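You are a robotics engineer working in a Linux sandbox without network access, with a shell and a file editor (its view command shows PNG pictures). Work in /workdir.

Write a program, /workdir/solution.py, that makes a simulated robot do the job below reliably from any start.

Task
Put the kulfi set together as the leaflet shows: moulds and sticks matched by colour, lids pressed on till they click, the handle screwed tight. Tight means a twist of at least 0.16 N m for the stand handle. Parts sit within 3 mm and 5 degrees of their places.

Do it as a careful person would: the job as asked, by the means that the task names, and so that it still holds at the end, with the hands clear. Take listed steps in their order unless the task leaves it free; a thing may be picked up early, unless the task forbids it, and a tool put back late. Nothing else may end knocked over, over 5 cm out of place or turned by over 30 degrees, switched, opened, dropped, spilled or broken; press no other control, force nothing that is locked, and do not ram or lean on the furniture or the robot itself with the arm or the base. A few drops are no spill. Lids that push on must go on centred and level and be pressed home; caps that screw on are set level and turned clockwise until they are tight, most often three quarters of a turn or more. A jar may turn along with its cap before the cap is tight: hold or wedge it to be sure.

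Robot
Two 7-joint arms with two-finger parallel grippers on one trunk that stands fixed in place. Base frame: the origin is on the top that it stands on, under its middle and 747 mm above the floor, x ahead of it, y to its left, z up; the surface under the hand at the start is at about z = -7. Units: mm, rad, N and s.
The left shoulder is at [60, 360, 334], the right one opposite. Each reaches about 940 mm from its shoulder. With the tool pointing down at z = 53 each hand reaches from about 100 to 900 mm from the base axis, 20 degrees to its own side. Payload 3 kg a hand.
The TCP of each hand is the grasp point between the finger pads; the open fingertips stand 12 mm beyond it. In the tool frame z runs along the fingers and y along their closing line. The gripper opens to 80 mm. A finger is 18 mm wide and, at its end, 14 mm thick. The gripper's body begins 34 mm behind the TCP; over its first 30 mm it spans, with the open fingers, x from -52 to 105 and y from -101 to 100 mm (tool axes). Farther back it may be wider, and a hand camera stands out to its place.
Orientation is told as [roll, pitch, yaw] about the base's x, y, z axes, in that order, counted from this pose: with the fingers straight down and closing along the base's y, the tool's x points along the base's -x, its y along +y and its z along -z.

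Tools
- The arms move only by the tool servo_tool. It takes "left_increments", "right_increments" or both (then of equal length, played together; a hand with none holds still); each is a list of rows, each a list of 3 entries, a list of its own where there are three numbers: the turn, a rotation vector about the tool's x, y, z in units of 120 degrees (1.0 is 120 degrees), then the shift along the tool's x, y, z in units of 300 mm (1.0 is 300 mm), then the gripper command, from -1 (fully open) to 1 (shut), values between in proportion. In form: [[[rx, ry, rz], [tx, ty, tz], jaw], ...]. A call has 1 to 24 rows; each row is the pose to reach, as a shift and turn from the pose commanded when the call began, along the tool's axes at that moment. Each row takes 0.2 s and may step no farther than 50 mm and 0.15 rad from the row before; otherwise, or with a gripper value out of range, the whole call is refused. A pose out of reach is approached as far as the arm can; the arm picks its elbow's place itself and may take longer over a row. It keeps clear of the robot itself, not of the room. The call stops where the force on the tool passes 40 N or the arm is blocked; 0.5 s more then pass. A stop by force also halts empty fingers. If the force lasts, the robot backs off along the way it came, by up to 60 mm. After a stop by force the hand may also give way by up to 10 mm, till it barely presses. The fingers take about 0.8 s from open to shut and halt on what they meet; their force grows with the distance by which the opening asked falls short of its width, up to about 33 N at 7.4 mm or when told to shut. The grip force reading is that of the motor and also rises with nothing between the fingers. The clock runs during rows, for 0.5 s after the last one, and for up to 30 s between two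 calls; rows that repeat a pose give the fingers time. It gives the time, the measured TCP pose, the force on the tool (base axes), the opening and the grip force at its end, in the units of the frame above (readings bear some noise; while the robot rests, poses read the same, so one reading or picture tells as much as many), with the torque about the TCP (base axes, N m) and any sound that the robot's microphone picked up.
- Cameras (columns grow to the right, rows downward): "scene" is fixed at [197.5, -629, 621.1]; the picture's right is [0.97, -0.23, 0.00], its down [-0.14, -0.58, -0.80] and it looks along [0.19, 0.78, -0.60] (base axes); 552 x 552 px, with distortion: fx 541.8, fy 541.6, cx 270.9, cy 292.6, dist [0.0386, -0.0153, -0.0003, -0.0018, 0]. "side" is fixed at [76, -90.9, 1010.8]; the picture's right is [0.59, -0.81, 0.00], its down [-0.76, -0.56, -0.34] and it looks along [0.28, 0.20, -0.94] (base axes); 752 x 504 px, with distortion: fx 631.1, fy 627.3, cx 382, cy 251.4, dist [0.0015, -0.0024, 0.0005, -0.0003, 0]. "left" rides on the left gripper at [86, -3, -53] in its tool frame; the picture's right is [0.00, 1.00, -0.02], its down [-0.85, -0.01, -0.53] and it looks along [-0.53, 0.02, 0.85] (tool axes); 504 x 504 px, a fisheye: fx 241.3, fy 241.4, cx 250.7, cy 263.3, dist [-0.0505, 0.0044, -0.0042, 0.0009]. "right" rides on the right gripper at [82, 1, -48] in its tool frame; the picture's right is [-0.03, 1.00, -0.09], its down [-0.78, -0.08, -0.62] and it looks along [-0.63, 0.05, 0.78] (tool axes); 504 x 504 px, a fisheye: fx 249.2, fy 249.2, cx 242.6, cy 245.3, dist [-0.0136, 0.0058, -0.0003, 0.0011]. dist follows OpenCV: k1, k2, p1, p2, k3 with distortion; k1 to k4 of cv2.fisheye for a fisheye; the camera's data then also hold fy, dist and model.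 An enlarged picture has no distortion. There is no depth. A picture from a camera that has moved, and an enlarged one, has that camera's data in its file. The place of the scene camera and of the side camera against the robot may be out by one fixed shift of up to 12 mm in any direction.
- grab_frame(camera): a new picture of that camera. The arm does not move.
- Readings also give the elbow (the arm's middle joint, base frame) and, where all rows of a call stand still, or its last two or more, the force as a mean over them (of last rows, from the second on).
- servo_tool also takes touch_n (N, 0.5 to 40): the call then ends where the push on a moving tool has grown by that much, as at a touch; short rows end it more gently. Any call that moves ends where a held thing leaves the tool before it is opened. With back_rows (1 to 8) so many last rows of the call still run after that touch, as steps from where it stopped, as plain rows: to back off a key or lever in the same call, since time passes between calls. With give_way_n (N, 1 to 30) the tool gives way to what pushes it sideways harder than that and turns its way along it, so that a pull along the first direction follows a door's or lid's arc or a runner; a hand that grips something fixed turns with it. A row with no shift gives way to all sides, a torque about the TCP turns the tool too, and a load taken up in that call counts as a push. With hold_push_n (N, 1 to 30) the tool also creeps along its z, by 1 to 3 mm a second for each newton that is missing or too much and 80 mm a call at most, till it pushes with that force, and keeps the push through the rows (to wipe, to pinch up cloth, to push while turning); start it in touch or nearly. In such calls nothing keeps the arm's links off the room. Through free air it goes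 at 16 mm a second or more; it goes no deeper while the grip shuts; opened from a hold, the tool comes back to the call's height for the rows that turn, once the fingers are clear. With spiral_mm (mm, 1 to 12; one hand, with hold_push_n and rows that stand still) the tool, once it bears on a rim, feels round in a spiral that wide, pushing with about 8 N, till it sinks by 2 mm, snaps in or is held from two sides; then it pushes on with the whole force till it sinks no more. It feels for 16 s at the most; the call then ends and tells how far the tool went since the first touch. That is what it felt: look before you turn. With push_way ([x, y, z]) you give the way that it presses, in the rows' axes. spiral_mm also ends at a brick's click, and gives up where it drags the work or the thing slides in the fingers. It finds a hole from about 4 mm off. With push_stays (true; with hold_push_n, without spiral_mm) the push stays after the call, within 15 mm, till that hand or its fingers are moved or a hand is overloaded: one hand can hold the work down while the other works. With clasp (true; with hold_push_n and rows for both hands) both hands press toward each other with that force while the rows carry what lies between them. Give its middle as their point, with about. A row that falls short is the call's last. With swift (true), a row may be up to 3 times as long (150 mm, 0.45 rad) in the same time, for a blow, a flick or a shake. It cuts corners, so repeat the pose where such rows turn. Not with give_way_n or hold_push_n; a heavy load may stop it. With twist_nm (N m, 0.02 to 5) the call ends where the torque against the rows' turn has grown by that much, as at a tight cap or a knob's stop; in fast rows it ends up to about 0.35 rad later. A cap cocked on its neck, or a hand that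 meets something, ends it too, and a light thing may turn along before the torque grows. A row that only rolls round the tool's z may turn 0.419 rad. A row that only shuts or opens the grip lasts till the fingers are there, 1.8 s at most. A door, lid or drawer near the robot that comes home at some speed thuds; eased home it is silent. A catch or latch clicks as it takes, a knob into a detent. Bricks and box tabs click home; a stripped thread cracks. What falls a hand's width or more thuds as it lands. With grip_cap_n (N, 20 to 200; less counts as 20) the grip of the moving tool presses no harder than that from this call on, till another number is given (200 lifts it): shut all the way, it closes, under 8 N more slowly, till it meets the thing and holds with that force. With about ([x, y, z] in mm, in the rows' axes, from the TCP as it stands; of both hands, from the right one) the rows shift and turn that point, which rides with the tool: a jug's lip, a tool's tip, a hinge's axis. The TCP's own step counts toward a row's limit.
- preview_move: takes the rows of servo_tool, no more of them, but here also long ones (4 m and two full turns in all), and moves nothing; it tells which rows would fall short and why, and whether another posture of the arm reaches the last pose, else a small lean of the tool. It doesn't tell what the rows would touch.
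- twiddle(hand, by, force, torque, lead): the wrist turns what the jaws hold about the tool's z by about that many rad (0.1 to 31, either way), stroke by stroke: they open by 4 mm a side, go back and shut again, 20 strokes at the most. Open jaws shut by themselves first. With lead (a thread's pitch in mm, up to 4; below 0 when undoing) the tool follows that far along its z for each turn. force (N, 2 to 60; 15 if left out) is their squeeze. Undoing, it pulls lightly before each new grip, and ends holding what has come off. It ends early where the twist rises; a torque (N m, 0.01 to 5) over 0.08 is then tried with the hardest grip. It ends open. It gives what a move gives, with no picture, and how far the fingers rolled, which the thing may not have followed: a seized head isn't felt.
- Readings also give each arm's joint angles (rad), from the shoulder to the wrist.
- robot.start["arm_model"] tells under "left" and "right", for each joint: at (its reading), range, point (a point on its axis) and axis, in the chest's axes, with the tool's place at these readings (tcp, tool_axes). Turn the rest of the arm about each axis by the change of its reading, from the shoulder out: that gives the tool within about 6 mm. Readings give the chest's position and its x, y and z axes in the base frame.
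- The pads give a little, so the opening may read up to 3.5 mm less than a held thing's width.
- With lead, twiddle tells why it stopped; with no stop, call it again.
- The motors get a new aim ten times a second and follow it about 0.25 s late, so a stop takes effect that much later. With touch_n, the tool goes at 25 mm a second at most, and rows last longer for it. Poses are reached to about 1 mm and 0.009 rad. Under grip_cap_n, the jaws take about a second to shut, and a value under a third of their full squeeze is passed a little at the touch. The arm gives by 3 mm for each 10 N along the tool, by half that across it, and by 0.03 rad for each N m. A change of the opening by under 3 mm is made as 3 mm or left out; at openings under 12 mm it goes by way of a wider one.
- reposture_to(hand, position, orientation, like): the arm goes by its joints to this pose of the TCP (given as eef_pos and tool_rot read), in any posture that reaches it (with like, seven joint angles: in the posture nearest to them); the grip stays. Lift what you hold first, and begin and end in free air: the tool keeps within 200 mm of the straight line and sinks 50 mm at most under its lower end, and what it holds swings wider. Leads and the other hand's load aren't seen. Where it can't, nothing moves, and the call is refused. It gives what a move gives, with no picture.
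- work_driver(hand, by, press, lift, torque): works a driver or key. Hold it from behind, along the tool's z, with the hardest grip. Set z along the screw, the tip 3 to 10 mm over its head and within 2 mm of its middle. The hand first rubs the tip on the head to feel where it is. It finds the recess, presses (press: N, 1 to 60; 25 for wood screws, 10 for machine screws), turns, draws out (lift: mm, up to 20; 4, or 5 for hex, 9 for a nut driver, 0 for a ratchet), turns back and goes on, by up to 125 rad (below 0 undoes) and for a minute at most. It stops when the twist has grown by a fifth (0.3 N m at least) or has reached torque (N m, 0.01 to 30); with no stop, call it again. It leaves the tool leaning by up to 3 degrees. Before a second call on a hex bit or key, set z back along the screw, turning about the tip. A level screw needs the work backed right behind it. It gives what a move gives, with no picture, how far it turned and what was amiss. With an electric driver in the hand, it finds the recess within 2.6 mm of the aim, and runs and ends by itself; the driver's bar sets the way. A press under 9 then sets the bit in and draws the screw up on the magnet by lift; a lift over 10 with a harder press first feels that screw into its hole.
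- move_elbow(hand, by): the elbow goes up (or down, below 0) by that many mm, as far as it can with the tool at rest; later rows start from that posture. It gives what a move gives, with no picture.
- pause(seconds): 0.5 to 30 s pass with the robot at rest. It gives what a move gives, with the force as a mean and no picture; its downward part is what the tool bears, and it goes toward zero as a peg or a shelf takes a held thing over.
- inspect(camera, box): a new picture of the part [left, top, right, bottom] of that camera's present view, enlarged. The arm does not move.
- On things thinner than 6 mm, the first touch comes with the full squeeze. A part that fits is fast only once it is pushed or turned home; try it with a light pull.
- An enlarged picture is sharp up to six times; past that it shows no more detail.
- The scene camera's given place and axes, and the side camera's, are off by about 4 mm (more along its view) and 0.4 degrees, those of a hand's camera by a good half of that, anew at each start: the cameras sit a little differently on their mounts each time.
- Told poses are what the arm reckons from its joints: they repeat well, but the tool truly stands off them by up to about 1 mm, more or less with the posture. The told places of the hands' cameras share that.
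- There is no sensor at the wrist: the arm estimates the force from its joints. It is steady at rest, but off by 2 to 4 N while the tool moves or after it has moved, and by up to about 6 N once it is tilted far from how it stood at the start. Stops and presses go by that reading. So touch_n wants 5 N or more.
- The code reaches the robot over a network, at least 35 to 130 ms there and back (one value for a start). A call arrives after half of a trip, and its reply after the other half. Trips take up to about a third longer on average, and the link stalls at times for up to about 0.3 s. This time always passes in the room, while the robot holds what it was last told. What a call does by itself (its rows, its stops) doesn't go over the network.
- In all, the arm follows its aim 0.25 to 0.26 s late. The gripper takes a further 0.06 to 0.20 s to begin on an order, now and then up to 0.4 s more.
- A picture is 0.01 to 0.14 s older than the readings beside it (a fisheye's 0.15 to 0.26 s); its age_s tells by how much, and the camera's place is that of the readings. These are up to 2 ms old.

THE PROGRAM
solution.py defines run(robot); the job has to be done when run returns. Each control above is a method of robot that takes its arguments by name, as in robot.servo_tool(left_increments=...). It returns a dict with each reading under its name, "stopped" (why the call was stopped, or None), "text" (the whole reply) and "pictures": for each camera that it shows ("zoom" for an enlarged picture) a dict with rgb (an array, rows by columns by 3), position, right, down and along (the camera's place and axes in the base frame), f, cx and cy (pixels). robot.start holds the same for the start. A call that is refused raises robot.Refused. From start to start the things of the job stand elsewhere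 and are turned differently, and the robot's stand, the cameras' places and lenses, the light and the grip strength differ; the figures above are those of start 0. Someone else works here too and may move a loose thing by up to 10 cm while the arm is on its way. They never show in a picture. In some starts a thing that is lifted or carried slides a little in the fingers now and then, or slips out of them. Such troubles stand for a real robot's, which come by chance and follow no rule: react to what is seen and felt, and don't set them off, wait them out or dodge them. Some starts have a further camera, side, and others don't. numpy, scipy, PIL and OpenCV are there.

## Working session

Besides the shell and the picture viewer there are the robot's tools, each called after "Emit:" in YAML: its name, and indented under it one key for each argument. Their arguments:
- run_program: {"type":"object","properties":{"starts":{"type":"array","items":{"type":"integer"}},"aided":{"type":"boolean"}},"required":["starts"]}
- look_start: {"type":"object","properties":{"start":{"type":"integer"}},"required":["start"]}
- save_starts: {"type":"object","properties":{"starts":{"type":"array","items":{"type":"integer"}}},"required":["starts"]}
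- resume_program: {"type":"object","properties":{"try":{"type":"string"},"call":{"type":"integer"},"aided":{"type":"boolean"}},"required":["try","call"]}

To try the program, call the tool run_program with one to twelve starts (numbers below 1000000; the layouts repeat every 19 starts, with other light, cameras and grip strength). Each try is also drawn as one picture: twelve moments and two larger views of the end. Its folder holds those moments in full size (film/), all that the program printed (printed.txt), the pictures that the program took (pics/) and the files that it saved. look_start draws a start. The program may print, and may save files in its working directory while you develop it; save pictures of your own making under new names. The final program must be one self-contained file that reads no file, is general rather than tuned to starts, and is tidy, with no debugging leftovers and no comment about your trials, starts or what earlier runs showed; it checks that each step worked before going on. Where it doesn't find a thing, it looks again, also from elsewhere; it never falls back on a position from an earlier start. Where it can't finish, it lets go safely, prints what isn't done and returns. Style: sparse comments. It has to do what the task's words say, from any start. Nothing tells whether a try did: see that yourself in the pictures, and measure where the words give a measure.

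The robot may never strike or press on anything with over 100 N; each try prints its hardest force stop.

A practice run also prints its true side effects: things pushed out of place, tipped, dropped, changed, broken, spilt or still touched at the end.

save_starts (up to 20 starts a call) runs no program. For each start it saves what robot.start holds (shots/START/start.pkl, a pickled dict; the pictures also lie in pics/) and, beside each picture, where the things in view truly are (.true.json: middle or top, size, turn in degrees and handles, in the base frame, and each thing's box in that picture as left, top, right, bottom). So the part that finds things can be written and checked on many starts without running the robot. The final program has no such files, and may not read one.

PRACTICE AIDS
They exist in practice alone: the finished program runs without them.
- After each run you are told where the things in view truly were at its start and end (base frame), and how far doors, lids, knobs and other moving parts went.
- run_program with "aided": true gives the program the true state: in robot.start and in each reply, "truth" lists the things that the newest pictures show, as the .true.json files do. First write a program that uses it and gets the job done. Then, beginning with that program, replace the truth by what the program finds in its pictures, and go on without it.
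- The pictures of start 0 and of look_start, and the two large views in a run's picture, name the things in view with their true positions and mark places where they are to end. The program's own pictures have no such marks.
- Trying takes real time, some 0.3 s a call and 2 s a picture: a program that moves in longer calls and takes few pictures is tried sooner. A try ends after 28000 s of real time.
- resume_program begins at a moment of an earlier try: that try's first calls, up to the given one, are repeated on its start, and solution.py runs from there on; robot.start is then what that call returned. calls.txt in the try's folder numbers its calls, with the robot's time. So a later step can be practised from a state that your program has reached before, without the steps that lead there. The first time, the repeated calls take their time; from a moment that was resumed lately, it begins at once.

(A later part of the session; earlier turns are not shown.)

View /workdir/my/a.png

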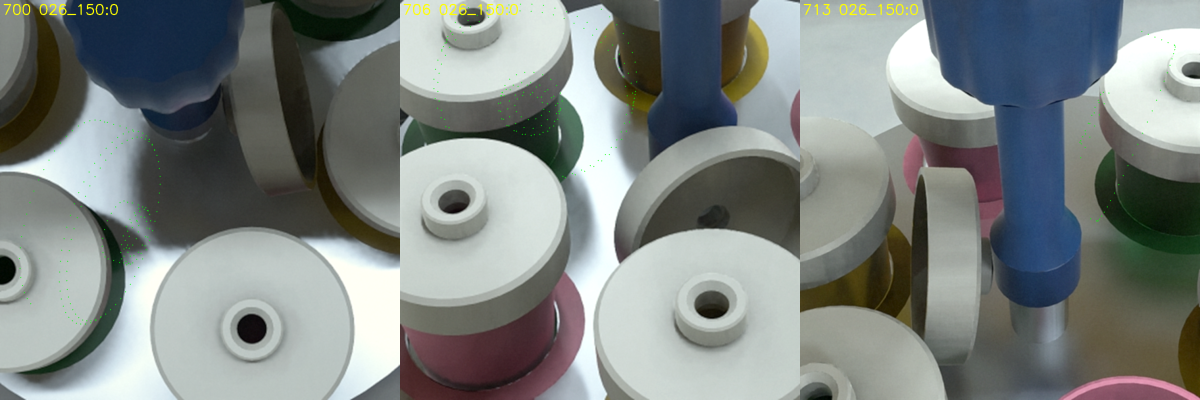

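```bash
cd /workdir; cat dev/b_vision.py
```

```text
# Hue, its tolerance and the least saturation, after white balance.
HUES = {"pink": (340, 22, 0.17), "yellow": (46, 12, 0.3), "green": (128, 36, 0.17), "blue": (218, 16, 0.4)}
# Typical shifts and turns by which a camera's mount, and a told pose of the arm, are off.
MOUNT_ERROR = np.repeat([2.5, 0.006], 3)
POSE_ERROR = np.repeat([0.4, 0.0012], 3)


def sample(image, pixels):
    flat = pixels.reshape(-1, 2).astype(np.float32)
    grid = np.pad(flat, ((0, -len(flat) % 512), (0, 0))).reshape(-1, 512, 2)
    if not grid.size:
        return np.zeros(pixels.shape[:-1] + image.shape[2:], np.float32)
    values = cv2.remap(image, grid, None, cv2.INTER_LINEAR, borderMode=cv2.BORDER_REPLICATE)
    return values.reshape((-1,) + image.shape[2:])[:len(flat)].reshape(pixels.shape[:-1] + image.shape[2:])


class Camera:
    """A lens, pinhole or fisheye, at a place. The columns of `axes` are right, down and along."""

    def __init__(self, picture, position, axes):
        self.position, self.axes = position, axes
        self.focal = np.array([picture["f"], picture.get("fy", picture["f"])], float)
        self.middle = np.array([picture["cx"], picture["cy"]], float)
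        self.fisheye = picture["dist"] if picture.get("model") == "fisheye" else None
        self.size = np.array(picture["rgb"].shape[1::-1])

    def bend(self, angle):
        if self.fisheye is None:
            return np.tan(np.minimum(angle, 1.5))
        return angle * np.polyval(np.r_[self.fisheye[::-1], 1], angle ** 2)

    def project(self, points):
        local = (points - self.position) @ self.axes
        radius = np.maximum(np.hypot(local[..., 0], local[..., 1]), 1e-9)
        gain = self.bend(np.arctan2(radius, local[..., 2])) / radius
        return self.middle + self.focal * local[..., :2] * gain[..., None]

    def rays(self, pixels):
        flat = (pixels - self.middle) / self.focal
        angles = np.linspace(0, 1.5, 600)
        angle = np.interp(np.linalg.norm(flat, axis=-1), self.bend(angles), angles)[..., None]
        return np.concatenate([unit(flat) * np.sin(angle), np.cos(angle)], axis=-1) @ self.axes.T


class View(Camera):
    """A hand camera's picture. `grey` is the colour that white has in it."""

    def __init__(self, picture, position, axes, tool, opening, grey):
        super().__init__(picture, position, axes)
        self.tool, self.opening = tool, opening
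        raw = picture["rgb"].astype(np.float32)
        self.rgb = cv2.GaussianBlur(raw * (grey.mean() / grey).astype(np.float32), (0, 0), 0.8)
        self.hsv = cv2.cvtColor(self.rgb, cv2.COLOR_RGB2HSV)
        self.free = self.free_pixels(raw)

    def free_pixels(self, raw):
        """1 where the picture shows anything, 0 along its dark border."""
        _, patches = cv2.connectedComponents((cv2.blur(raw.max(2), (5, 5)) < 6).astype(np.uint8))
        corners = patches[[0, 0, -1, -1], [0, -1, 0, -1]]
        lit = (~np.isin(patches, corners[corners > 0])).astype(np.uint8)
        return cv2.erode(lit, np.ones((9, 9)), borderValue=0).astype(np.float32)

    def behind_hand(self, points):
        place, axes = self.tool
        eye = (self.position - place) @ axes
        way = (points - self.position) @ axes + 1e-9
        hidden = np.zeros(points.shape[:-1], bool)
        for low, high in hand_boxes(self.opening):
            a, b = (low - 1.2 - eye) / way, (high + 1.2 - eye) / way
            enter, leave = np.minimum(a, b).max(-1), np.maximum(a, b).min(-1)
            hidden |= (enter < leave) & (enter < 1) & (leave > 0)
        return hidden

    def mask_hand(self, held=()):
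        """Takes the hand and what it holds out of `free`, for pictures of things that all lie beyond them."""
        pixels = np.stack(np.meshgrid(*[np.arange(1.5, n, 4) for n in self.size]), axis=-1)
        hand = self.behind_hand(self.position + 300 * self.rays(pixels)).astype(np.uint8)
        for part in held:
            cv2.fillConvexPoly(hand, cv2.convexHull((self.project(part.hull()) / 4).astype(np.int32)), 1)
        hand = cv2.resize(cv2.dilate(hand, np.ones((3, 3))), self.free.shape[::-1])
        self.free = self.free * (1 - hand)

    def without(self, bodies, margin=1):
        view, free = copy.copy(self), self.free.copy()
        for body in bodies:
            cv2.fillConvexPoly(free, cv2.convexHull(np.rint(self.project(body.hull())).astype(np.int32)), 0)
        view.free = cv2.erode(free, np.ones((margin, margin)))
        return view

    def unsquashed(self, share):
        """The view in which a part looks round that the fingers press to this share of its width."""
        place, closing = self.tool[0], self.tool[1][:, 1]
        warp = np.eye(3) - (1 - share) * np.outer(closing, closing)
        view = copy.copy(self)
        view.position = place + np.linalg.solve(warp, self.position - place)
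        view.axes, view.opening = warp @ self.axes, self.opening / share
        return view

    def mask(self, colour, least=0.0, slack=1.0):
        hue, saturation, value = cv2.split(self.hsv)
        if colour == "white":
            return ((saturation < 0.16 + (slack - 1) / 2) & (value > 40)).astype(np.float32)
        middle, width, floor = HUES[colour]
        near = np.abs((hue - middle + 180) % 360 - 180) < width * slack
        return (near & (saturation > max(floor, least) / slack) & (saturation * value > 5)).astype(np.float32)

    def shows(self, points, own, blockers):
        shown = (sample(self.free, self.project(points)) > 0.99) & ~self.behind_hand(points)
        steps = np.r_[0.4, 0.8, 1.3, np.arange(2, 12), np.arange(12, 200, 2.5)]
        for body in own:
            shown &= self.passes(points, body, -0.12, steps) | body.contains(points, -0.8)
        for body in blockers:
            shown &= self.passes(points, body, 0.0, steps)
        return shown

    def passes(self, points, body, grow, steps):
        """Whether the line of sight to each point misses the body."""
        way = unit(self.position - points)
        clear = np.linalg.norm(np.cross(body.centre - points, way), axis=1) > np.hypot(body.radius, body.height / 2)
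        rows = np.flatnonzero(~clear)
        steps = np.minimum(steps, np.linalg.norm(self.position - points[rows], axis=1)[:, None])
        clear[rows] = ~body.contains(points[rows, None] + steps[..., None] * way[rows, None], grow).any(1)
        return clear

    def edges(self, thing, blockers, reach):
        """The strongest edges across the outline: its points and normals, their offsets in mm and weights."""
        points, tangents, colours = thing.outline(self.position)
        keep = self.shows(points, thing.solids(), blockers)
        points, tangents, colours = points[keep], tangents[keep], colours[keep]
        normals = unit(np.cross(tangents, points - self.position))
        pixel = self.pixel_size(thing.centre)
        step = pixel / 2
        offsets = np.arange(-reach - 3 * pixel, reach + 3 * pixel, step)
        lines = points[:, None] + normals[:, None] * offsets[:, None]
        strips = [self.project(lines + tangents[:, None] * pixel * k) for k in (0, -1.5, 1.5)]
        profile = np.mean([sample(self.rgb, strip) for strip in strips], axis=0)
        slope = np.linalg.norm(profile[:, 2:] - profile[:, :-2], axis=-1)
        before, here, after = slope[:, :-2], slope[:, 1:-1], slope[:, 2:]
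        place = offsets[2:-2] + step * np.clip((after - before) / (2 * (2 * here - before - after) + 1e-6), -1, 1)
        tinted = np.zeros(profile.shape[:2], np.float32)
        for colour in set(colours):
            near = cv2.dilate(self.mask(colour, slack=1.3), np.ones((5, 5)))
            tinted[colours == colour] = sample(near * self.free, strips[0][colours == colour])
        weight = np.maximum(here - 0.8, 0)
        weight = weight / (weight + 3) * ((here >= before) & (here > after)) * tinted[:, 2:-2]
        best = np.argsort(-weight, axis=1)[:, :6]
        return points, normals, np.take_along_axis(place, best, 1), np.take_along_axis(weight, best, 1)

    def pixel_size(self, point):
        across = unit(np.cross(point - self.position, self.axes[:, 1]))
        return 1 / np.linalg.norm(self.project(point + across) - self.project(point))


def freedom(shift, spin, axes=np.eye(3)):
    """Typical errors along and about three axes, as rows of (shift, turn)."""
    rows = np.zeros((6, 6))
    rows[:3, :3], rows[3:, 3:] = (axes * shift).T, (axes * spin).T
    return rows[np.r_[shift, spin] > 0]


def fit_outline(views, thing, moves, blockers=(), pivot=None):
    """Moves `thing` until its outline lies on the pictures' edges. Also gives the share that does."""
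    pivot = thing.centre if pivot is None else pivot
    fine = max(0.15 if len(views) == 1 else 0.3, 0.7 * min(view.pixel_size(thing.centre) for view in views))
    spread = np.linalg.norm(moves[:, :3], axis=1).max() + 50 * np.linalg.norm(moves[:, 3:], axis=1).max()
    random = np.random.default_rng(0)
    state = np.zeros(len(moves))

    def placed():
        twist = state @ moves
        return thing.moved(twist[:3], twist[3:], pivot)

    for reach in (min(2.5 * spread, 14) + 1, 3.0, 1.2):
        edges = [view.edges(placed(), blockers, reach) for view in views]
        points, normals, offsets, weights = map(np.vstack, zip(*edges))
        if len(points) < 25:
            return thing, 0.0
        slopes = np.c_[normals, np.cross(points - pivot, normals)] @ moves.T
        offsets = offsets + (slopes @ state)[:, None]
        if reach > 3:
            pool = state[None]
            for width, blur in ((1.2, spread / 4), (0.35, spread / 8), (0.12, spread / 16)):
                tries = pool[random.integers(len(pool), size=700)] + width * random.normal(size=(700, len(moves)))
                miss = (offsets - (tries @ slopes.T)[..., None]).astype(np.float32) / max(blur, 2 * fine)
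                score = (weights / (1 + miss ** 2)).max(-1).mean(-1) - 0.002 * (tries ** 2).sum(1)
                pool = tries[np.argsort(-score)[:20]]
            state = pool[0]
        for blur in np.array([3, 3, 2, 2, 1.5, 1.2, 1.2]) * fine:
            miss = offsets - (slopes @ state)[:, None]
            trust = weights * np.exp(-0.5 * (miss / blur) ** 2)
            rows, best = np.arange(len(points)), trust.argmax(1)
            weighted = slopes.T * trust[rows, best] / (3 * fine) ** 2
            state = np.linalg.solve(weighted @ slopes + np.eye(len(moves)), weighted @ offsets[rows, best])
    miss = np.abs(offsets - (slopes @ state)[:, None])
    return placed(), float(((miss < 2 * fine) & (weights > 0.25)).any(1).mean())


def fit_held(view, part, squash, slack):
    """Fits a part that is between the fingers, which may press it to a share of its width."""
    place, axes = view.tool
    moves = freedom(slack * np.array([1, 0.3, 1.5]), slack * np.array([0.012, 0.025, 0.012]), axes)
    return fit_outline([view.unsquashed(squash)], part, moves, pivot=place + PAD_MIDDLE * axes[:, 2])


def between_pads(view, part, squash):
    """Whether the part lies against both pads without reaching into them."""
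    place, axes = view.tool
    return all(part.contains(place + box_points(low - grow, high + grow, 2) @ axes.T, 0).any() == (grow > 0)
               for low, high in hand_boxes((view.opening + PAD_GIVE) / squash)[:2] for grow in (2, -2.5))


def search_held(view, part, squash):
    """Finds a held part that may have slid out along its axis and swung round between the fingers."""
    place, axes = view.tool
    guesses = [part.moved(-slide * part.axis, 0 * UP, place).moved(0, angle * axes[:, 1], place)
               for angle in np.arange(-0.8, 0.9, 0.16) for slide in np.arange(0, part.height / 3, 8)]
    for count, slack in ((6, 3.5), (3, 3.5), (1, 1.5)):
        fits = sorted((fit_held(view, guess, squash, slack) for guess in guesses), key=lambda fit: -fit[1])
        guesses = [found for found, _ in fits if between_pads(view, found, squash)][:count] or [part]
    return guesses[0]


def ground_grid(bounds, step, height):
    xs, ys = (np.arange(low, high, step) for low, high in bounds)
    return np.stack(np.meshgrid(xs, ys, [height], indexing="ij"), axis=-1)[:, :, 0]


def search_stand(view, bounds, known=None):
    """The likeliest place in one picture of the six coloured rings, or of the lids that cover them."""
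    step, pad = 2.5, 32
    table, scale = (known.foot[2], known.scale) if known else (-5.0, 1.04)
    grid = ground_grid(bounds, step, table + scale * PLATE_HEIGHT)
    pixels = view.project(grid)
    radius = step * np.hypot(*np.mgrid[-14:15, -14:15]) / scale
    band, around = (radius > RING_INNER - 1) & (radius < RING_OUTER + 1), (radius > 29) & (radius < 33)
    bare = around if known and known.fitted else around | (radius < 13)

    def vote(image, inside, outside):
        return np.pad(cv2.filter2D(image, -1, (inside / inside.sum() - outside / outside.sum()).astype(np.float32)), pad)

    votes = {colour: vote(sample(view.mask(colour) * view.free, pixels), band, bare) for colour in RING_COLOURS}
    votes[None] = np.max(list(votes.values()), axis=0)
    colours = [None] * 6
    if known:
        colours = ["white" if ("lid", ring) in known.fitted else colour for ring, colour in enumerate(known.colours)]
        tops = view.project(grid + scale * (SEAT_HEIGHT["lid"] + 11 - PLATE_HEIGHT) * UP)
        votes["white"] = vote(np.log(sample(view.rgb, tops).min(2) + 10), radius < 22, around).clip(0, 1)
    yaws = known.yaw + np.radians(np.arange(-88, 89, 4)) if known else np.radians(np.arange(0, 60, 3))
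    rows, columns = grid.shape[:2]
    best = (-np.inf,)
    for size in (scale,) if known else scale * np.arange(0.88, 1.13, 0.04):
        for yaw in yaws:
            cells = pad + np.rint(size * RING_PITCH / step * heading(yaw + np.arange(6) * np.pi / 3)).astype(int)
            total = sum(votes[c][i:i + rows, j:j + columns] for c, (i, j, _) in zip(colours, cells))
            if total.max() > best[0]:
                best = total.max(), np.unravel_index(total.argmax(), total.shape), cells, yaw, size
    _, (row, column), cells, yaw, size = best
    if not known:
        colours = [max(RING_COLOURS, key=lambda c: votes[c][row + i, column + j]) for i, j, _ in cells]
    stand = Stand(grid[row, column] - size * PLATE_HEIGHT * UP, yaw, size, colours)
    if known:
        stand.fitted = known.fitted
    return stand


def colour_match(views, stand):
    """How much of each ring shows in its colour. Under their lids, the rings differ in nothing else."""
    rings = [circle(centre, UP, stand.scale * (RING_INNER + RING_OUTER) / 2, 24)[0] for centre in stand.ring_centres()]
    return sum(sample(view.mask(colour) * view.free, view.project(ring)).mean()
               for view in views for ring, colour in zip(rings, stand.colours))


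class PartSearch:
    """Scores poses of one sort of part against several pictures. `model` stands on the table.

    Whatever already shows in the `background` pictures is no part.
    """

    HEAD_FROM = {"stick": 75.32, "handle": 68}
    LEAST_SATURATION = {"yellow": 0.58, "pink": 0.27, "green": 0.28}

    def __init__(self, model, views, blockers, background=None):
        self.model, self.views, self.blockers = model, views, blockers
        self.earlier = background and PartSearch(model, background, [])
        head = model.levels >= model.scale * self.HEAD_FROM.get(model.kind, 0)
        self.radii, self.levels = model.radii[head], model.levels[head]
        self.middle = (self.levels[0] + self.levels[-1]) / 2
        self.maps = [self.prepare(view) for view in views]

    def prepare(self, view):
        """Maps of the part's colour, of its contrast, of the pixels that count and of where its head could be."""
        pixel = view.pixel_size(view.position + view.axes[:, 2] * (view.position - self.model.foot)[2])
        fill = contrast = view.mask(self.model.colour, self.LEAST_SATURATION.get(self.model.colour, 0))
        if self.model.colour == "white":
            contrast = np.log(view.rgb.min(2) + 10) / 0.3
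            around = cv2.morphologyEx(contrast, cv2.MORPH_OPEN, np.ones((int(70 / pixel) | 1,) * 2))
            fill = cv2.morphologyEx(fill * (contrast > around + 0.5), cv2.MORPH_CLOSE, np.ones((int(7 / pixel) | 1,) * 2))
        free = view.without(body for body in self.blockers if body.colour == self.model.colour).free
        width = max(int(self.radii.max() / pixel), 1)
        return fill, contrast, free, cv2.blur(fill * free, (width, width))

    def unblocked(self, view, heads):
        clear = sample(view.free, view.project(heads)) > 0.5
        for body in self.blockers:
            clear &= view.passes(heads, body, 0.0, np.arange(5, 200, 8.0))
        return clear

    def coloured(self, heads):
        """Those places at which most of the pictures show the part's colour."""
        hits = np.array([sample(maps[3], view.project(heads)) > 0.6 for view, maps in zip(self.views, self.maps)])
        heads, hits = heads[hits.sum(0) >= 2], hits[:, hits.sum(0) >= 2]
        misses = ~hits & np.array([self.unblocked(view, heads) for view in self.views])
        return heads[hits.sum(0) >= misses.sum(0) - 1]

    def score(self, heads, axes):
        angles = np.linspace(0, 2 * np.pi, 14, endpoint=False)[:, None]
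        first = 0.35 if self.model.kind == "stick" else 0.1
        spine = np.linspace(first, 0.95, 10)[:, None] * self.model.height - self.middle
        scores = []
        for view, (fill, contrast, free, _) in zip(self.views, self.maps):
            way = unit(heads - view.position)
            side = unit(np.cross(way, axes + 1e-4))
            out = np.cos(angles) * side[:, None] + np.sin(angles) * np.cross(way, side)[:, None]
            along = (out * axes[:, None]).sum(-1, keepdims=True)
            flat = out - along * axes[:, None]
            extreme = (along * self.levels + np.linalg.norm(flat, axis=-1, keepdims=True) * self.radii).argmax(-1)
            rim = (heads[:, None] + (self.levels[extreme] - self.middle)[..., None] * axes[:, None]
                   + self.radii[extreme][..., None] * unit(flat))
            inner = view.project(rim - 1.5 * out + 2.5 * unit(heads[:, None] - rim))
            outer = view.project(rim + 3.5 * out)
            core = view.project(heads[:, None] + spine * axes[:, None])
            if self.model.kind == "lid":
                core = view.project(0.6 * rim + 0.4 * heads[:, None])
            edge = sample(fill, inner) * np.clip(sample(contrast, inner) - sample(contrast, outer), 0, 1)
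            free_edge, free_core = sample(free, outer), sample(view.free, core)
            value = (0.6 * (edge * free_edge).sum(1) / (free_edge.sum(1) + 1e-3)
                     + 0.4 * (sample(fill, core) * free_core).sum(1) / (free_core.sum(1) + 1e-3))
            scores.append(np.where((free_edge.mean(1) > 0.7) & self.unblocked(view, heads), value, -1))
        scores = -np.sort(-np.array(scores), axis=0)[:3]
        weights = (scores >= 0) * np.array([1, 1, 0.5])[:len(scores), None]
        score = (scores * weights).sum(0) / np.maximum(weights.sum(0), 1.7)
        return score - np.maximum(self.earlier.score(heads, axes) - 0.3, 0) if self.earlier else score

    def standing(self, bounds):
        """Best places, as (score, body), for the part upright on a tray."""
        heads = self.coloured(ground_grid(bounds, 4, self.model.foot[2] + TRAY_FLOOR + self.middle).reshape(-1, 3))
        scores, found = self.score(heads, np.tile(UP, (len(heads), 1))), []
        nudges = ground_grid([(-3, 4)] * 2, 1, 0).reshape(-1, 3)
        while scores.max(initial=0) > 0.35 and len(found) < 12:
            near = heads[scores.argmax()] + nudges
            values = self.score(near, np.tile(UP, (len(near), 1)))
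            best = near[values >= values.max() - 0.02].mean(0)
            found.append((values.max(), self.model.at(best - self.middle * UP)))
            scores[np.linalg.norm(heads - best, axis=1) < max(self.radii.max(), 14)] = 0
        return found

    def tumbled(self, bounds, hints=()):
        """Best poses, as (score, body), for the part lying any way on the table or on other things."""
        table, random = self.model.foot[2], np.random.default_rng(0)
        heads = self.coloured(np.vstack([ground_grid(bounds, 5, table + z).reshape(-1, 3) for z in range(8, 140, 5)]))
        raised = np.linalg.norm((heads - self.model.foot)[:, :2], axis=1) < 135
        heads = heads[(raised | (heads[:, 2] < table + 65))
                      & ~np.any([body.contains(heads, 0) for body in self.blockers], axis=0)]
        if not len(heads):
            return []

        def rate(poses):
            places, axes = poses[:, :3], unit(poses[:, 3:])
            lowest = (places[:, 2:] + (self.model.levels - self.middle) * axes[:, 2:]
                      - self.model.radii * np.hypot(axes[:, :1], axes[:, 1:2])).min(1)
            return self.score(places, axes) - np.interp(lowest - table, [-30, -1, 5, 15], [1, 0, 0, 0.05])

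        poses = np.c_[heads[random.integers(len(heads), size=8000)], 30 * unit(random.normal(size=(8000, 3)))]
        scores = rate(poses)
        seeds = [np.r_[part.foot + self.middle * part.axis, 30 * part.axis] for _, part in hints]
        for _ in range(30):
            seeds.append(poses[scores.argmax()])
            scores[np.linalg.norm(poses - seeds[-1], axis=1) < 20] = -1
        seeds = np.array(seeds)
        for width in (5, 4, 3, 2, 1.5, 1):
            poses = seeds[:, None] + width * random.normal(size=(len(seeds), 60, 6)) * (np.arange(60) > 0)[:, None]
            scores = rate(poses.reshape(-1, 6)).reshape(len(seeds), -1)
            seeds = poses[np.arange(len(seeds)), scores.argmax(1)]
        found = []
        for row in np.argsort(-scores.max(1)):
            axis = unit(seeds[row, 3:])
            part = self.model.at(seeds[row, :3] - self.middle * axis, axis)
            rivals = [other for _, other in found if np.linalg.norm(part.centre - other.centre) < 25]
            if len(rivals) < 4 and not any(map(part.resembles, rivals)):
                found.append((scores[row].max(), part))
        return found[:8]

    def refined(self, options):
        """The options with their outlines fitted, scored also by that fit."""
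        fits = [fit_outline(self.views, part, freedom([2.5] * 3, [0.07] * 3), self.blockers) for _, part in options]
        return [((max(score, *self.score((part.foot + self.middle * part.axis)[None], part.axis[None])) + quality) / 2, part)
                for (score, _), (part, quality) in zip(options, fits)]


def find_parts(views, wanted, stand, bounds, mistakes, background):
    """The loose parts, the clearest first, so that the rest is searched for behind them.

    Gives those that stand on a tray and those that seem to have fallen.
    """
    missing, standing, fallen = Counter(wanted), [], []
    for plain, least in ((True, 0.85), (False, 0.6)):
        for kind, colour in +missing:
            model = Body(kind, colour, stand.scale, stand.foot)
            search = PartSearch(model, views, stand.solids() + standing + fallen, background)
            upright = [(score, part) for score, part in search.standing(bounds)
                       if np.linalg.norm(part.foot - stand.foot) > stand.radius]
            options = [(score, part, standing) for score, part in (upright if plain else search.refined(upright))]
            if not plain:
                seats = [(0.7, model.at(stand.point(ring, SEAT_HEIGHT[kind] + lift)))
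                         for ring in stand.ready(kind) for lift in (0, 8)]
                options += [(score - 0.1, part, fallen)
                            for score, part in search.refined(search.tumbled(bounds, upright) + seats)]
            options = [(score - 0.15 * sum(map(part.resembles, mistakes)), part, group) for score, part, group in options]
            for score, part, group in sorted(options, key=lambda option: -option[0]):
                if score >= least and missing[kind, colour] and not any(map(part.overlaps, standing + fallen)):
                    group.append(part)
                    missing[kind, colour] -= 1
    return standing, fallen


def adjust(stand, sightings):
    """Fits the stand and both cameras' errors to sightings (camera, view, ring centres as seen).

    Also gives the worst misfit, as a multiple of what is typical.
    """

    def model(state):
        return Stand(stand.foot + state[:3], stand.yaw + state[3] / 100, stand.scale + state[4] / 100, stand.colours)

    def misses(state):
        centres, rows = model(state).ring_centres(), [state[:5] / 30, state[5:]]
        errors = state[5:].reshape(-1, 6)
        for (camera, view, seen), wobble in zip(sightings, errors[2:]):
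            error = errors[camera] * MOUNT_ERROR + wobble * POSE_ERROR
            rays = unit(((centres - view.position) @ view.axes - error[:3]) @ turn(error[3:]))
            rows.append((rays - unit((seen - view.position) @ view.axes)).ravel() / 0.0006)
        return np.concatenate(rows)

    fit = least_squares(misses, np.zeros(17 + 6 * len(sightings)), loss="soft_l1", f_scale=2)
    return model(fit.x), fit.x[5:17].reshape(2, 6) * MOUNT_ERROR, np.abs(fit.fun).max()


def roughness(views, grid, radius):
    """For each point of a 2 mm grid on the table, the strongest edge near it in the view that shows the fewest."""
    disc = cv2.getStructuringElement(cv2.MORPH_ELLIPSE, (int(radius) | 1,) * 2)
    least = np.full(grid.shape[:2], np.inf)
    for view in views:
        pixels = view.project(grid)
        ground = cv2.GaussianBlur(np.log(sample(view.rgb, pixels) + 25), (0, 0), 1)
        edge = np.hypot(*np.gradient(ground, axis=(0, 1))).max(2)
        edge[(sample(view.free, pixels) < 1) | (unit(view.position - grid)[..., 2] < 0.7)] = 1
        least = np.minimum(least, cv2.dilate(edge, disc))
    return least


def find_ledges(views, bodies, bounds, table):
    """A map, in 1 mm cells, of the edges that show on the table between the bodies."""
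    rough = roughness([view.without(bodies, 7) for view in views], ground_grid(bounds, 2, table + 9), 3)
    return ((rough > 0.06) & (rough < 1)).repeat(2, axis=0).repeat(2, axis=1)


def leaflet_foot(views, stand):
    """The least x of the leaflet, whose foot is the first long straight edge behind the stand."""
    x, y, z = stand.foot
    grid = ground_grid(((x + stand.radius, x + 400), (y - 90, y + 90)), 2, z)
    rough = roughness(views, grid, 3) > 0.04
    columns = np.arange(rough.shape[1])
    for row in range(10, len(rough) - 10):
        for slope in np.arange(-0.2, 0.21, 0.02):
            if rough[row + np.rint(slope * (columns - columns.mean())).astype(int), columns].mean() > 0.9:
                return grid[row, 0, 0] - 150 * abs(slope)
    return 0.0
```

```bash
cd /workdir; cat dev/sl.py; OMP_NUM_THREADS=1 python3 dev/sl.py 2>&1 | cut -c1-220
```

```text
import glob,re,os
for d in sorted(glob.glob('runs/0*_start*')):
    f=d+'/log.txt'
    if not os.path.exists(f): continue
    L=open(f).read().split('\n'); last=None; drop=-9
    for l in L:
        m=re.match(r'\[(\d+) (\d+)s\]',l)
        if not m: continue
        n,t=map(int,m.groups())
        if ' width ' in l: last=(n,t)
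        if 'DROP' in l: drop=n
        if 'left the tool' in l: row=re.search(r'row (\d+)',l).group(1)
        if 'slipped out' in l and n-drop>2: print(d[5:],n,l.split('the ')[1].split(' slipped')[0],'calls after grip',n-last[0],'dt',t-last[1],'row',row)
012_start2 342 green mould calls after grip 2 dt 6 row 7
015_start11 802 green stick calls after grip 1 dt 2 row 5
015_start3 958 yellow stick calls after grip 212 dt 261 row 14
017_start4 599 yellow mould calls after grip 16 dt 25 row 14
017_start8 426 green mould calls after grip 16 dt 22 row 14
018_start103 141 blue handle calls after grip 1 dt 2 row 6
018_start104 141 blue handle calls after grip 1 dt 1 row 6
018_start109 517 white lid calls after grip 10 dt 13 row 6
018_start109 995 white lid calls after grip 416 dt 665 row 8
019_start113 547 white lid calls after grip 3 dt 6 row 6
019_start113 716 pink stick calls after grip 1 dt 1 row 6
019_start115 823 pink stick calls after grip 1 dt 2 row 6
019_start115 931 green stick calls after grip 1 dt 2 row 5
019_start117 505 white lid calls after grip 3 dt 7 row 10
019_start122 360 green mould calls after grip 1 dt 2 row 6
020_start127 934 green stick calls after grip 1 dt 1 row 5
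020_start130 465 white lid calls after grip 14 dt 20 row 5
020_start132 630 white lid calls after grip 15 dt 21 row 1
020_start132 841 yellow stick calls after grip 1 dt 2 row 5
021_start134 794 white lid calls after grip 3 dt 8 row 16
021_start135 400 pink mould calls after grip 2 dt 3 row 6
021_start138 794 yellow stick calls after grip 1 dt 2 row 5
021_start139 359 green mould calls after grip 2 dt 4 row 8
024_start140 632 white lid calls after grip 15 dt 19 row 8
024_start141 748 white lid calls after grip 10 dt 13 row 8
024_start143 686 white lid calls after grip 10 dt 13 row 8
024_start145 409 white lid calls after grip 15 dt 17 row 8
024_start145 497 white lid calls after grip 14 dt 17 row 8
026_start150 654 white lid calls after grip 3 dt 8 row 14
026_start158 255 green mould calls after grip 1 dt 1 row 6
026_start158 659 white lid calls after grip 3 dt 7 row 6
026_start159 140 blue handle calls after grip 1 dt 2 row 5
```

```bash
cd /workdir; cat dev/a_geom.py dev/c_arm.py
```

```text
"""Assembles the kulfi set in the leaflet's order: handle, moulds, lids, sticks.

The hand cameras find the parts by colour and refine them by fitting their outlines.
Lengths are in mm. Part sizes are those of a stand 178 mm wide; the set's scale is measured.
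"""
import copy
from collections import Counter, namedtuple
from contextlib import suppress
from functools import lru_cache
from itertools import product
from operator import itemgetter

import cv2
import numpy as np
from scipy.optimize import least_squares
from scipy.spatial.transform import Rotation

X, Y, UP = np.eye(3)
TOOL_DOWN = np.diag([-1.0, 1.0, -1.0])
RING_COLOURS = ("pink", "yellow", "green")
ORDER = ("handle", "mould", "lid", "stick")
HOSTS = {"lid": "mould", "stick": "lid"}

# Outer profiles as (radius, height), and further circles that show on a part.
PROFILES = {
    "handle": [(10.5, 0), (10.6, 14.9), (6.7, 22.0), (6.7, 61.2), (16.4, 70.7), (16.6, 87.8), (14.3, 91.8)],
    "mould": [(13.5, 0), (21.25, 81.65), (20.55, 82.2)],
    "lid": [(24.05, 0), (24.05, 10.45), (22.85, 11.65), (7.2, 11.9), (7.2, 16.9), (6.7, 17.4)],
    "stick": [(1.5, 0), (2.9, 2.7), (2.9, 75.3), (7.7, 75.35), (7.7, 78.3), (6.0, 80.3), (6.6, 109), (4.8, 114)],
    "socket": [(7.0, 0), (7.0, 33)],
    "post": [(7.8, 0), (7.8, 71.5), (3.8, 71.55), (3.8, 84)],
    "plate": [(89, 0), (89, 50.5)],
    "unknown": [(900, 0), (900, 135)],
}
CIRCLES = {"mould": [(19.7, 82.2), (11.8, 0)], "lid": [(4.95, 17.4), (3.45, 15.9), (21.9, 0)]}
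MOULD_FLOOR, LID_HOLE = (10.6, 1.5), (3.9, 10.0)
BORES = {"lid": 4.95}
RING_PITCH, RING_OUTER, RING_INNER, PLATE_HEIGHT = 61.5, 25.3, 18.5, 50.5
# Height of a part's foot above the table when it is home, and when it starts to go in.
SEAT_HEIGHT = {"handle": 71.5, "mould": 6.5, "lid": 80.6, "stick": 23.0}
ENTRY_HEIGHT = {"handle": 84.0, "mould": 50.5, "lid": 89.3, "stick": 98.0}
TRAY_FLOOR, TRAY_RIM = 4.0, 14.0
THREAD_LEAD, TIGHT_TORQUE = 1.25, 0.28
FINGERTIP, PAD_MIDDLE, PAD_HALF_WIDTH, PAD_GIVE = 12.0, 3.3, 9.0, 1.8
GRIPPER_IN_PICTURE = np.s_[470:495, 200:300]


class Trouble(Exception):
    """A step did not work; the scene has to be looked at again."""


def unit(v):
    return v / np.maximum(np.linalg.norm(v, axis=-1, keepdims=True), 1e-9)


def turn(vector):
    return Rotation.from_rotvec(vector).as_matrix()


def rotvec(matrix):
    return Rotation.from_matrix(matrix).as_rotvec()


def swing(a, b):
    """Rotation vector of the shortest turn from direction a to direction b."""
    normal = np.cross(a, b)
    sine = np.linalg.norm(normal)
    return (normal / sine if sine > 1e-6 else Y) * np.arctan2(sine, a @ b)


def heading(angle):
    return np.stack([np.cos(angle), np.sin(angle), np.zeros_like(angle)], axis=-1)


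def eased(count):
    share = np.linspace(0, 1, count + 1)[1:]
    return share ** 2 * (3 - 2 * share)


def tool_axes(yaw, pitch=0.0):
    return turn(UP * yaw) @ turn(Y * pitch) @ TOOL_DOWN


def circle(centre, axis, radius, count):
    """Points on a circle and the tangents there."""
    out = heading(np.linspace(0, 2 * np.pi, count, endpoint=False)) @ turn(swing(UP, axis)).T
    return centre + radius * out, np.cross(axis, out)


def box_points(low, high, spacing):
    """Points on the faces of a box."""
    counts = np.ceil((high - low) / spacing).astype(int) + 1
    points = np.stack(np.meshgrid(*map(np.linspace, low, high, counts)), axis=-1).reshape(-1, 3)
    return points[((points == low) | (points == high)).any(1)]


class Body:
    """A solid of revolution that stands on `foot` along `axis`."""

    def __init__(self, kind, colour, scale, foot, axis=UP):
        self.kind, self.colour, self.scale = kind, colour, scale
        self.foot, self.axis = np.array(foot, float), np.array(axis, float)
        self.radii, self.levels = scale * np.array(PROFILES[kind], float).T
        self.radius, self.height = self.radii.max(), self.levels[-1]

    def __str__(self):
        return f"{self.colour} {self.kind}"

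    @property
    def centre(self):
        return self.foot + self.axis * self.height / 2

    @property
    def top(self):
        return self.foot + self.axis * self.height

    @property
    def upright(self):
        return self.axis[2] > 0.99

    @property
    def tilt(self):
        return np.linalg.norm(swing(UP, self.axis))

    def at(self, foot, axis=UP):
        return Body(self.kind, self.colour, self.scale, foot, axis)

    def laid(self, ground, bearing):
        """The part lying on its side with its middle over `ground`."""
        slope = (self.radius - self.radii[0]) / max(self.levels[self.radii.argmax()], 1)
        along = heading(bearing)
        return self.at(ground + self.radii[0] * UP - along * self.height / 2, unit(along + slope * UP))

    def flat(self):
        """The part after it has fallen onto its lower end."""
        axis = np.copysign(UP, self.axis[2])
        return self.at(np.r_[self.centre[:2], self.hull()[:, 2].min()] + (UP - axis) * self.height / 2, axis)

    def resembles(self, other):
        return (self.kind == other.kind and np.linalg.norm(self.centre - other.centre) < 9
                and self.axis @ other.axis > 0.94)

    def moved(self, shift, spin, pivot):
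        rotation = turn(spin)
        return self.at(pivot + shift + rotation @ (self.foot - pivot), rotation @ self.axis)

    def contains(self, points, grow):
        offset = points - self.foot
        level = offset @ self.axis
        radius = np.sqrt(np.maximum((offset ** 2).sum(-1) - level ** 2, 0))
        return ((level > -grow) & (level < self.height + grow)
                & (radius < np.interp(level, self.levels, self.radii) + grow)
                & (radius >= self.scale * BORES.get(self.kind, 0)))

    def overlaps(self, other):
        return other.contains(np.linspace(self.hull(), self.centre, 5), -2.5).any()

    def covers(self, seat):
        """Whether the part is in the way of one that comes down into the seat."""
        hull = self.hull()
        return ((np.linalg.norm((hull - seat.foot)[:, :2], axis=1) < seat.radii[0]) & (hull[:, 2] > seat.foot[2])).any()

    def hull(self, count=12):
        around = circle(0, self.axis, self.radii[:, None, None], count)[0]
        return (self.foot + self.levels[:, None, None] * self.axis + around).reshape(-1, 3)

    def solids(self):
        return [self]

    def outline(self, eye):
        """Points, tangents and colour names along the edges that may show from `eye`."""
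        rings = list(zip(self.radii, self.levels)) + list(self.scale * np.array(CIRCLES.get(self.kind, [])))
        curves = [circle(self.foot + self.axis * z, self.axis, r, int(np.clip(3 * r, 12, 56))) for r, z in rings]
        eye_level = (eye - self.foot) @ self.axis
        if self.kind == "mould" and eye_level > self.height:
            radius, level = self.scale * np.array(MOULD_FLOOR)
            points, tangents = circle(self.foot + self.axis * level, self.axis, radius, 48)
            mouth = points + (eye - points) * (self.height - level) / (eye_level - level)
            seen = np.linalg.norm(mouth - self.top, axis=1) < 0.88 * self.radius
            curves.append((points[seen], tangents[seen]))
        if self.kind == "lid" and eye_level < -0.55 * np.linalg.norm(eye - self.foot):
            radius, level = self.scale * np.array(LID_HOLE)
            curves.append(circle(self.foot + self.axis * level, self.axis, radius, 64))
        across = eye - self.foot - eye_level * self.axis
        front = unit(across)
        side = np.cross(self.axis, front)
        for r0, z0, r1, z1 in zip(self.radii, self.levels, self.radii[1:], self.levels[1:]):
            cosine = (r0 + (r1 - r0) / (z1 - z0) * (eye_level - z0)) / max(np.linalg.norm(across), 1e-6)
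            if z1 - z0 < 3 or abs(cosine) > 0.98:
                continue
            share = np.linspace(0, 1, int((z1 - z0) / 2.5) + 3)[1:-1, None]
            for sign in (-1, 1):
                out = cosine * front + sign * np.sqrt(1 - cosine ** 2) * side
                line = (r1 - r0) * out + (z1 - z0) * self.axis
                points = self.foot + r0 * out + z0 * self.axis + share * line
                curves.append((points, np.tile(unit(line), (len(points), 1))))
        points, tangents = map(np.vstack, zip(*curves))
        return points, tangents, np.full(len(points), self.colour)


class Stand:
    """The stand with the parts that are home in it, kept as (kind, ring)."""

    def __init__(self, foot, yaw, scale, colours):
        self.foot, self.axes = np.array(foot, float), turn(UP * yaw)
        self.scale, self.colours = scale, colours
        self.radius = scale * PROFILES["plate"][0][0]
        self.fitted = set()

    @property
    def centre(self):
        return self.point(None, PLATE_HEIGHT)

    @property
    def yaw(self):
        return np.arctan2(self.axes[1, 0], self.axes[0, 0])

    def point(self, ring, height):
        offset = 0 if ring is None else RING_PITCH * heading(ring * np.pi / 3)
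        return self.foot + self.scale * self.axes @ (offset + height * UP)

    def ring_centres(self):
        return np.array([self.point(ring, PLATE_HEIGHT) for ring in range(6)])

    def seat(self, kind, ring):
        """The part as it is to sit."""
        colour = {"handle": "blue", "lid": "white"}.get(kind) or self.colours[ring]
        return Body(kind, colour, self.scale, self.point(ring, SEAT_HEIGHT[kind]))

    def ring_at(self, part):
        if part.kind != "handle":
            return int(np.linalg.norm(self.ring_centres() - part.foot, axis=1).argmin())

    def vacant(self, kind):
        return [ring for ring in ([None] if kind == "handle" else range(6)) if (kind, ring) not in self.fitted]

    def ready(self, kind):
        """The vacant places that can take such a part now."""
        return [ring for ring in self.vacant(kind) if kind not in HOSTS or (HOSTS[kind], ring) in self.fitted]

    def moved(self, shift, spin, pivot):
        new = copy.copy(self)
        new.foot, new.axes = pivot + shift + turn(spin) @ (self.foot - pivot), turn(spin) @ self.axes
        return new

    def hull(self):
        return circle(self.centre, UP, self.scale * (RING_PITCH + RING_OUTER), 24)[0]

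    def solids(self):
        frame = [Body(kind, "steel", self.scale, self.foot, self.axes[:, 2]) for kind in ("plate", "post")]
        return frame + [self.seat(kind, ring) for kind, ring in sorted(self.fitted)]

    def outline(self, eye):
        count = 32
        curves = [circle(centre, self.axes[:, 2], self.scale * radius, count)
                  for centre in self.ring_centres() for radius in (RING_OUTER, RING_INNER)]
        rings = (*map(np.vstack, zip(*curves)), np.repeat(self.colours, 2 * count))
        lids = [body.outline(eye) for body in self.solids() if body.kind == "lid"]
        return tuple(map(np.concatenate, zip(rings, *lids)))


def hand_boxes(opening):
    """Lower and upper corners of boxes round the pads, fingers and gripper body, in the tool frame."""
    half = opening / 2
    finger = [((-9, half, -7), (9, half + 15, 12)),
              ((-10, half + 9, -12), (10, half + 17, -7)),
              ((-10, half + 9, -20), (10, half + 21, -12)),
              ((-11, half + 10, -34), (11, half + 26, -20))]
    boxes = []
    for (x0, y0, z0), (x1, y1, z1) in finger:
        boxes += [((x0, y0, z0), (x1, y1, z1)), ((x0, -y1, z0), (x1, -y0, z1))]
    boxes += [((-21, -102, -56), (21, 102, -34)), ((-27, -104, -80), (27, 104, -56)),
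              ((-32, -104, -126), (32, 104, -80)), ((-52, -16, -82), (-27, 16, -43))]
    return np.array(boxes, float)


class Chain:
    """An arm's joints. It tells which poses the arm reaches with its elbow up."""

    def __init__(self, model, chest):
        self.home = np.array(model["at"])
        self.low, self.high = np.array(model["range"]).T
        self.points, self.lines = np.array(model["point"]) + chest, unit(np.array(model["axis"]))
        self.tcp, self.tool = np.array(model["tcp"]) + chest, np.array(model["tool_axes"]).T
        self.shoulder = self.points[0]
        self.neutral = np.array([0, 0.1, 0, 2.2, 0, 0.9, (self.low[6] + self.high[6]) / 2])

    def forward(self, joints):
        """Tool places and axes, and the joints' points and lines, for rows of joint angles."""
        rotation, shift = np.tile(np.eye(3), (len(joints), 1, 1)), np.zeros((len(joints), 3))
        points, lines = [], []
        for point, line, angles in zip(self.points, self.lines, (joints - self.home).T):
            points.append(rotation @ point + shift)
            lines.append(rotation @ line)
            rotation = rotation @ turn(np.outer(angles, line))
            shift = points[-1] - rotation @ point
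        return rotation @ self.tcp + shift, rotation @ self.tool, np.stack(points, 1), np.stack(lines, 1)

    def inverse(self, places, axes):
        """Joint angles for the poses, and the ease of each: below 0 is out of reach, 1 is far from all limits."""
        centring = np.array([0, 0, 40, 0, 10, 0])
        aim = places - 200 * axes[:, :, 2] - self.shoulder
        joints = np.tile(self.neutral, (len(places), 1))
        joints[:, 0] = self.lines[0, 2] * np.arctan2(aim[:, 1], aim[:, 0])
        for _ in range(14):
            place, tool, points, lines = self.forward(joints)
            miss = np.c_[places - place, 200 * (axes - tool)[:, :, 2]]
            slopes = np.dstack([np.cross(lines, place[:, None] - points),
                                200 * np.cross(lines, tool[:, None, :, 2])])[:, :6]
            pull = slopes @ miss[..., None] - (centring * joints[:, :6])[..., None]
            step = np.linalg.solve(slopes @ slopes.swapaxes(1, 2) + np.diag(centring + 5), pull)[..., 0]
            joints[:, :6] += step / np.maximum(np.abs(step).max(1, keepdims=True) / 0.4, 1)
        rest = tool.swapaxes(1, 2) @ axes
        joints[:, 6] += np.arctan2(rest[:, 1, 0], rest[:, 0, 0]) * np.sign(self.lines[6] @ self.tool[:, 2])
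        wrist = np.linalg.norm(points[:, 5] - self.shoulder, axis=1)
        spare = np.minimum(joints - self.low, self.high - joints)
        ease = np.min([(wrist - 224) / 40, (680 - wrist) / 50, (joints[:, 5] + 0.2) / 0.3, (joints[:, 1] + 0.95) / 0.2,
                       (0.7 - np.abs(joints[:, 2])) / 0.3, (1.4 - np.abs(joints[:, 4])) / 0.5,
                       (spare[:, [0, 1, 6]].min(1) - 0.3) / 0.4], axis=0)
        return joints, np.where(np.linalg.norm(miss, axis=1) < 1, np.minimum(ease, 1), -1)

    def wrist_points(self, joints):
        """The middles of balls that hold the wrist's housings and the forearm's end."""
        _, _, points, lines = self.forward(joints)
        offsets = self.lines[0, 2] * np.array([[0, 0], [0, 70], [-80, 65], [-170, 20]])
        return points[:, 5:6] + offsets @ lines[:, 4:6]


def picture_pose(picture):
    axes = np.c_[picture["right"], picture["down"], picture["along"]]
    return np.array(picture["position"], float), turn(rotvec(axes))


class Arm:
    """One arm with its gripper and camera. `place` and `axes` follow the pose that is commanded."""

    def __init__(self, robot, side):
        self.robot, self.side = robot, side
        self.chain = Chain(robot.start["arm_model"][side], np.array(robot.start["chest position"]))
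        self.outward = np.sign(self.chain.shoulder[1])
        self.read(robot.start)
        self.place, self.axes = self.measured
        self.opening = 80.0
        self.held = self.grip = self.other = None
        self.rest_place = self.chain.shoulder + 480 * X
        self.clicked = False
        self.lens = robot.start["pictures"][side]
        position, axes = picture_pose(self.lens)
        self.eye, self.eye_axes = self.axes.T @ (position - self.place), self.axes.T @ axes
        self.eye_error, self.greys = np.zeros(6), []

    def read(self, reply):
        self.reply = reply
        self.measured = (np.array(reply[self.side + "_eef_pos"], float),
                         Rotation.from_euler("xyz", reply[self.side + "_tool_rot"]).as_matrix() @ TOOL_DOWN)
        self.width, self.joints = reply[self.side + "_width"], np.array(reply[self.side + "_joint angles"])

    def call(self, control, **arguments):
        try:
            self.read(getattr(self.robot, control)(**arguments))
        except self.robot.Refused as refusal:
            raise Trouble(f"{control} was refused: {refusal}") from refusal
        self.clicked |= "snap" in self.reply["text"]
        if self.held and self.width < self.grip.width / 2:
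            lost, self.held = self.held, None
            self.place, self.axes = self.measured
            raise Trouble(f"the {lost} slipped out of the fingers")

    @lru_cache(maxsize=None)
    def surface(self, opening):
        """Points on the fingers and on the rest of the hand, in the tool frame."""
        boxes = hand_boxes(opening)
        fingers = [box_points(low, high, 6) for low, high in boxes[:8]]
        rest = [box_points(low, high, 11) for low, high in boxes[8:]]
        housing = self.eye - 12 * self.eye_axes[:, 2]
        rest.append(housing + box_points(np.full(3, -14.0), np.full(3, 14.0), 7) @ self.eye_axes.T)
        rest += [box_points(point - 7, point + 7, 14) for point in np.linspace([30, 0, -92], housing, 7)]
        rest += [circle(-UP * back, UP, 50, 20)[0] for back in range(130, 261, 26)]
        return np.vstack(fingers), np.vstack(rest)

    def reach(self, places, axes):
        """Joint angles and ease for the poses, with the other arm at its rest place."""
        joints, ease = self.chain.inverse(places, axes)
        other = np.linspace(self.other.chain.shoulder, self.other.rest_place, 3)
        for point, least in ((-207 * UP, [190, 190, 275]), (self.eye, [155, 120, 165]),
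                             (100 * Y - 80 * UP, [140, 110, 160]), (-100 * Y - 80 * UP, [140, 110, 160])):
            away = np.linalg.norm(((places + axes @ point)[:, None] - other)[..., :2], axis=2)
            ease = np.minimum(ease, (away - least).min(1) / 30)
        return joints, ease

    def carried(self, pose=None):
        """The held part in the base frame."""
        place, axes = pose or (self.place, self.axes)
        return self.held.at(place + axes @ self.held.foot, axes @ self.held.axis)

    def attach(self, part, pose):
        place, axes = pose
        self.held = part.at(axes.T @ (part.foot - place), axes.T @ part.axis)

    def send(self, poses, **options):
        """Plays one call's rows. Tells whether it was stopped."""
        rows = [[(rotvec(self.axes.T @ axes) / np.radians(120)).tolist(),
                 (self.axes.T @ (place - self.place) / 300).tolist(), 1 - float(self.opening) / 40]
                for place, axes in poses]
        self.call("servo_tool", **{self.side + "_increments": rows}, **options)
        stopped = bool(self.reply["stopped"])
        self.place, self.axes = self.measured if stopped else poses[-1]
        return stopped

    def line(self, place, axes, step=40.0):
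        spin = rotvec(axes @ self.axes.T)
        count = int(1.5 * max(np.linalg.norm(place - self.place) / step, np.linalg.norm(spin) / 0.14)) + 1
        return [(self.place + share * (place - self.place), turn(share * spin) @ self.axes) for share in eased(count)]

    def follow(self, poses):
        """Moves through free air and checks that the hand arrived. If not, it backs away along its path."""
        path = [(self.place, self.axes)] + poses
        for first in range(0, len(poses), 22):
            self.send(poses[first:first + 22])
            why = self.reply["stopped"]
            shift, spin = self.measured[0] - self.place, rotvec(self.measured[1] @ self.axes.T)
            if why or np.linalg.norm(shift) > 8 or np.linalg.norm(spin) > 0.06:
                self.place, self.axes = self.measured
                gaps = [np.linalg.norm(place - self.place) + 100 * np.linalg.norm(axes - self.axes) for place, axes in path]
                back = max([row for row in range(np.argmin(gaps)) if gaps[row] > 60], default=0)
                self.send(self.line(*path[back])[:22])
                raise Trouble(f"the {self.side} arm did not get there ({why or 'out of reach'})")
            self.place, self.axes = self.place + 0.4 * shift, turn(0.3 * spin) @ self.axes

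    def move(self, place, axes=None, step=40.0):
        self.follow(self.line(place, self.axes if axes is None else axes, step))

    def feel(self, place, force=8.0, gentle=0.0):
        """Goes straight to `place`, slowly over the last `gentle` mm. Tells whether a touch ended the move.

        The force is only an estimate, so an earlier touch has to be felt twice.
        """
        for _ in range(2):
            start, axes = self.place, self.axes
            length, way = np.linalg.norm(place - start), unit(place - start)
            quick = max(length - gentle, 0)
            marks = np.r_[np.linspace(0, quick, int(np.ceil(quick / 45)) + 1)[1:],
                          np.linspace(quick, length, min(int((length - quick) / 1.3), 15) + 2)[1:]]
            if not self.send([(start + mark * way, axes) for mark in marks], touch_n=force):
                return False
            self.place, self.axes = start + way * (way @ (self.measured[0] - start)), axes
            if np.linalg.norm(place - self.place) < gentle + 1:
                break
        return True

    def sink(self, place):
        """Goes down to a place in free air, if it is above it. Tells whether the way was clear."""
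        if self.place[2] > place[2] + 1:
            self.feel(place)
        return self.place[2] < place[2] + 9

    def twist(self):
        """How far the first and third joints have crept round against each other."""
        return min(abs(self.joints[2]), abs(self.joints[2] - self.joints[0]) / 2)

    def untwist(self):
        """Takes up the same pose with the elbow up."""
        joints = self.chain.inverse(self.place[None], self.axes[None])[0][0]
        self.call("reposture_to", hand=self.side, position=self.place.tolist(), like=joints.tolist(),
                  orientation=Rotation.from_matrix(self.axes @ TOOL_DOWN).as_euler("xyz").tolist())
        self.place, self.axes = self.measured

    def twiddle(self, angle, torque):
        self.call("twiddle", hand=self.side, by=angle, force=20, torque=torque, lead=THREAD_LEAD * np.sign(angle))
        (self.place, self.axes), self.opening = self.measured, self.width

    def set_jaws(self, opening):
        self.opening = opening
        self.send([(self.place, self.axes)] * 2)

    def view(self, picture):
        position, axes = picture_pose(picture)
        tool = axes @ self.eye_axes.T
        return View(picture, position + axes @ self.eye_error[:3], axes @ turn(self.eye_error[3:]),
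                    (position - tool @ self.eye, tool), self.width, np.median(self.greys, axis=0))

    def settle(self):
        self.call("pause", seconds=0.6)

    def look(self):
        """The camera's whole view, once the arm is still."""
        self.settle()
        self.lens = self.robot.grab_frame(camera=self.side)["pictures"][self.side]
        self.greys.append(unit(np.median(self.lens["rgb"][GRIPPER_IN_PICTURE].reshape(-1, 3), axis=0) + 1))
        return self.view(self.lens)

    def zoom(self, thing, margin=7):
        """An enlarged view of the thing."""
        place, axes = self.measured
        camera = Camera(self.lens, place + axes @ self.eye, axes @ self.eye_axes)
        pixels = camera.project(thing.hull()[:, None] + margin * np.vstack([np.eye(3), -np.eye(3)])).reshape(-1, 2)
        half = np.clip(np.ptp(pixels, axis=0).max() / 2, 36, 200)
        middle = np.clip((pixels.min(0) + pixels.max(0)) / 2, half, camera.size - half - 1)
        box = [int(v) for v in np.r_[middle - half, middle + half]]
        return self.view(self.robot.inspect(camera=self.side, box=box)["pictures"]["zoom"])
```

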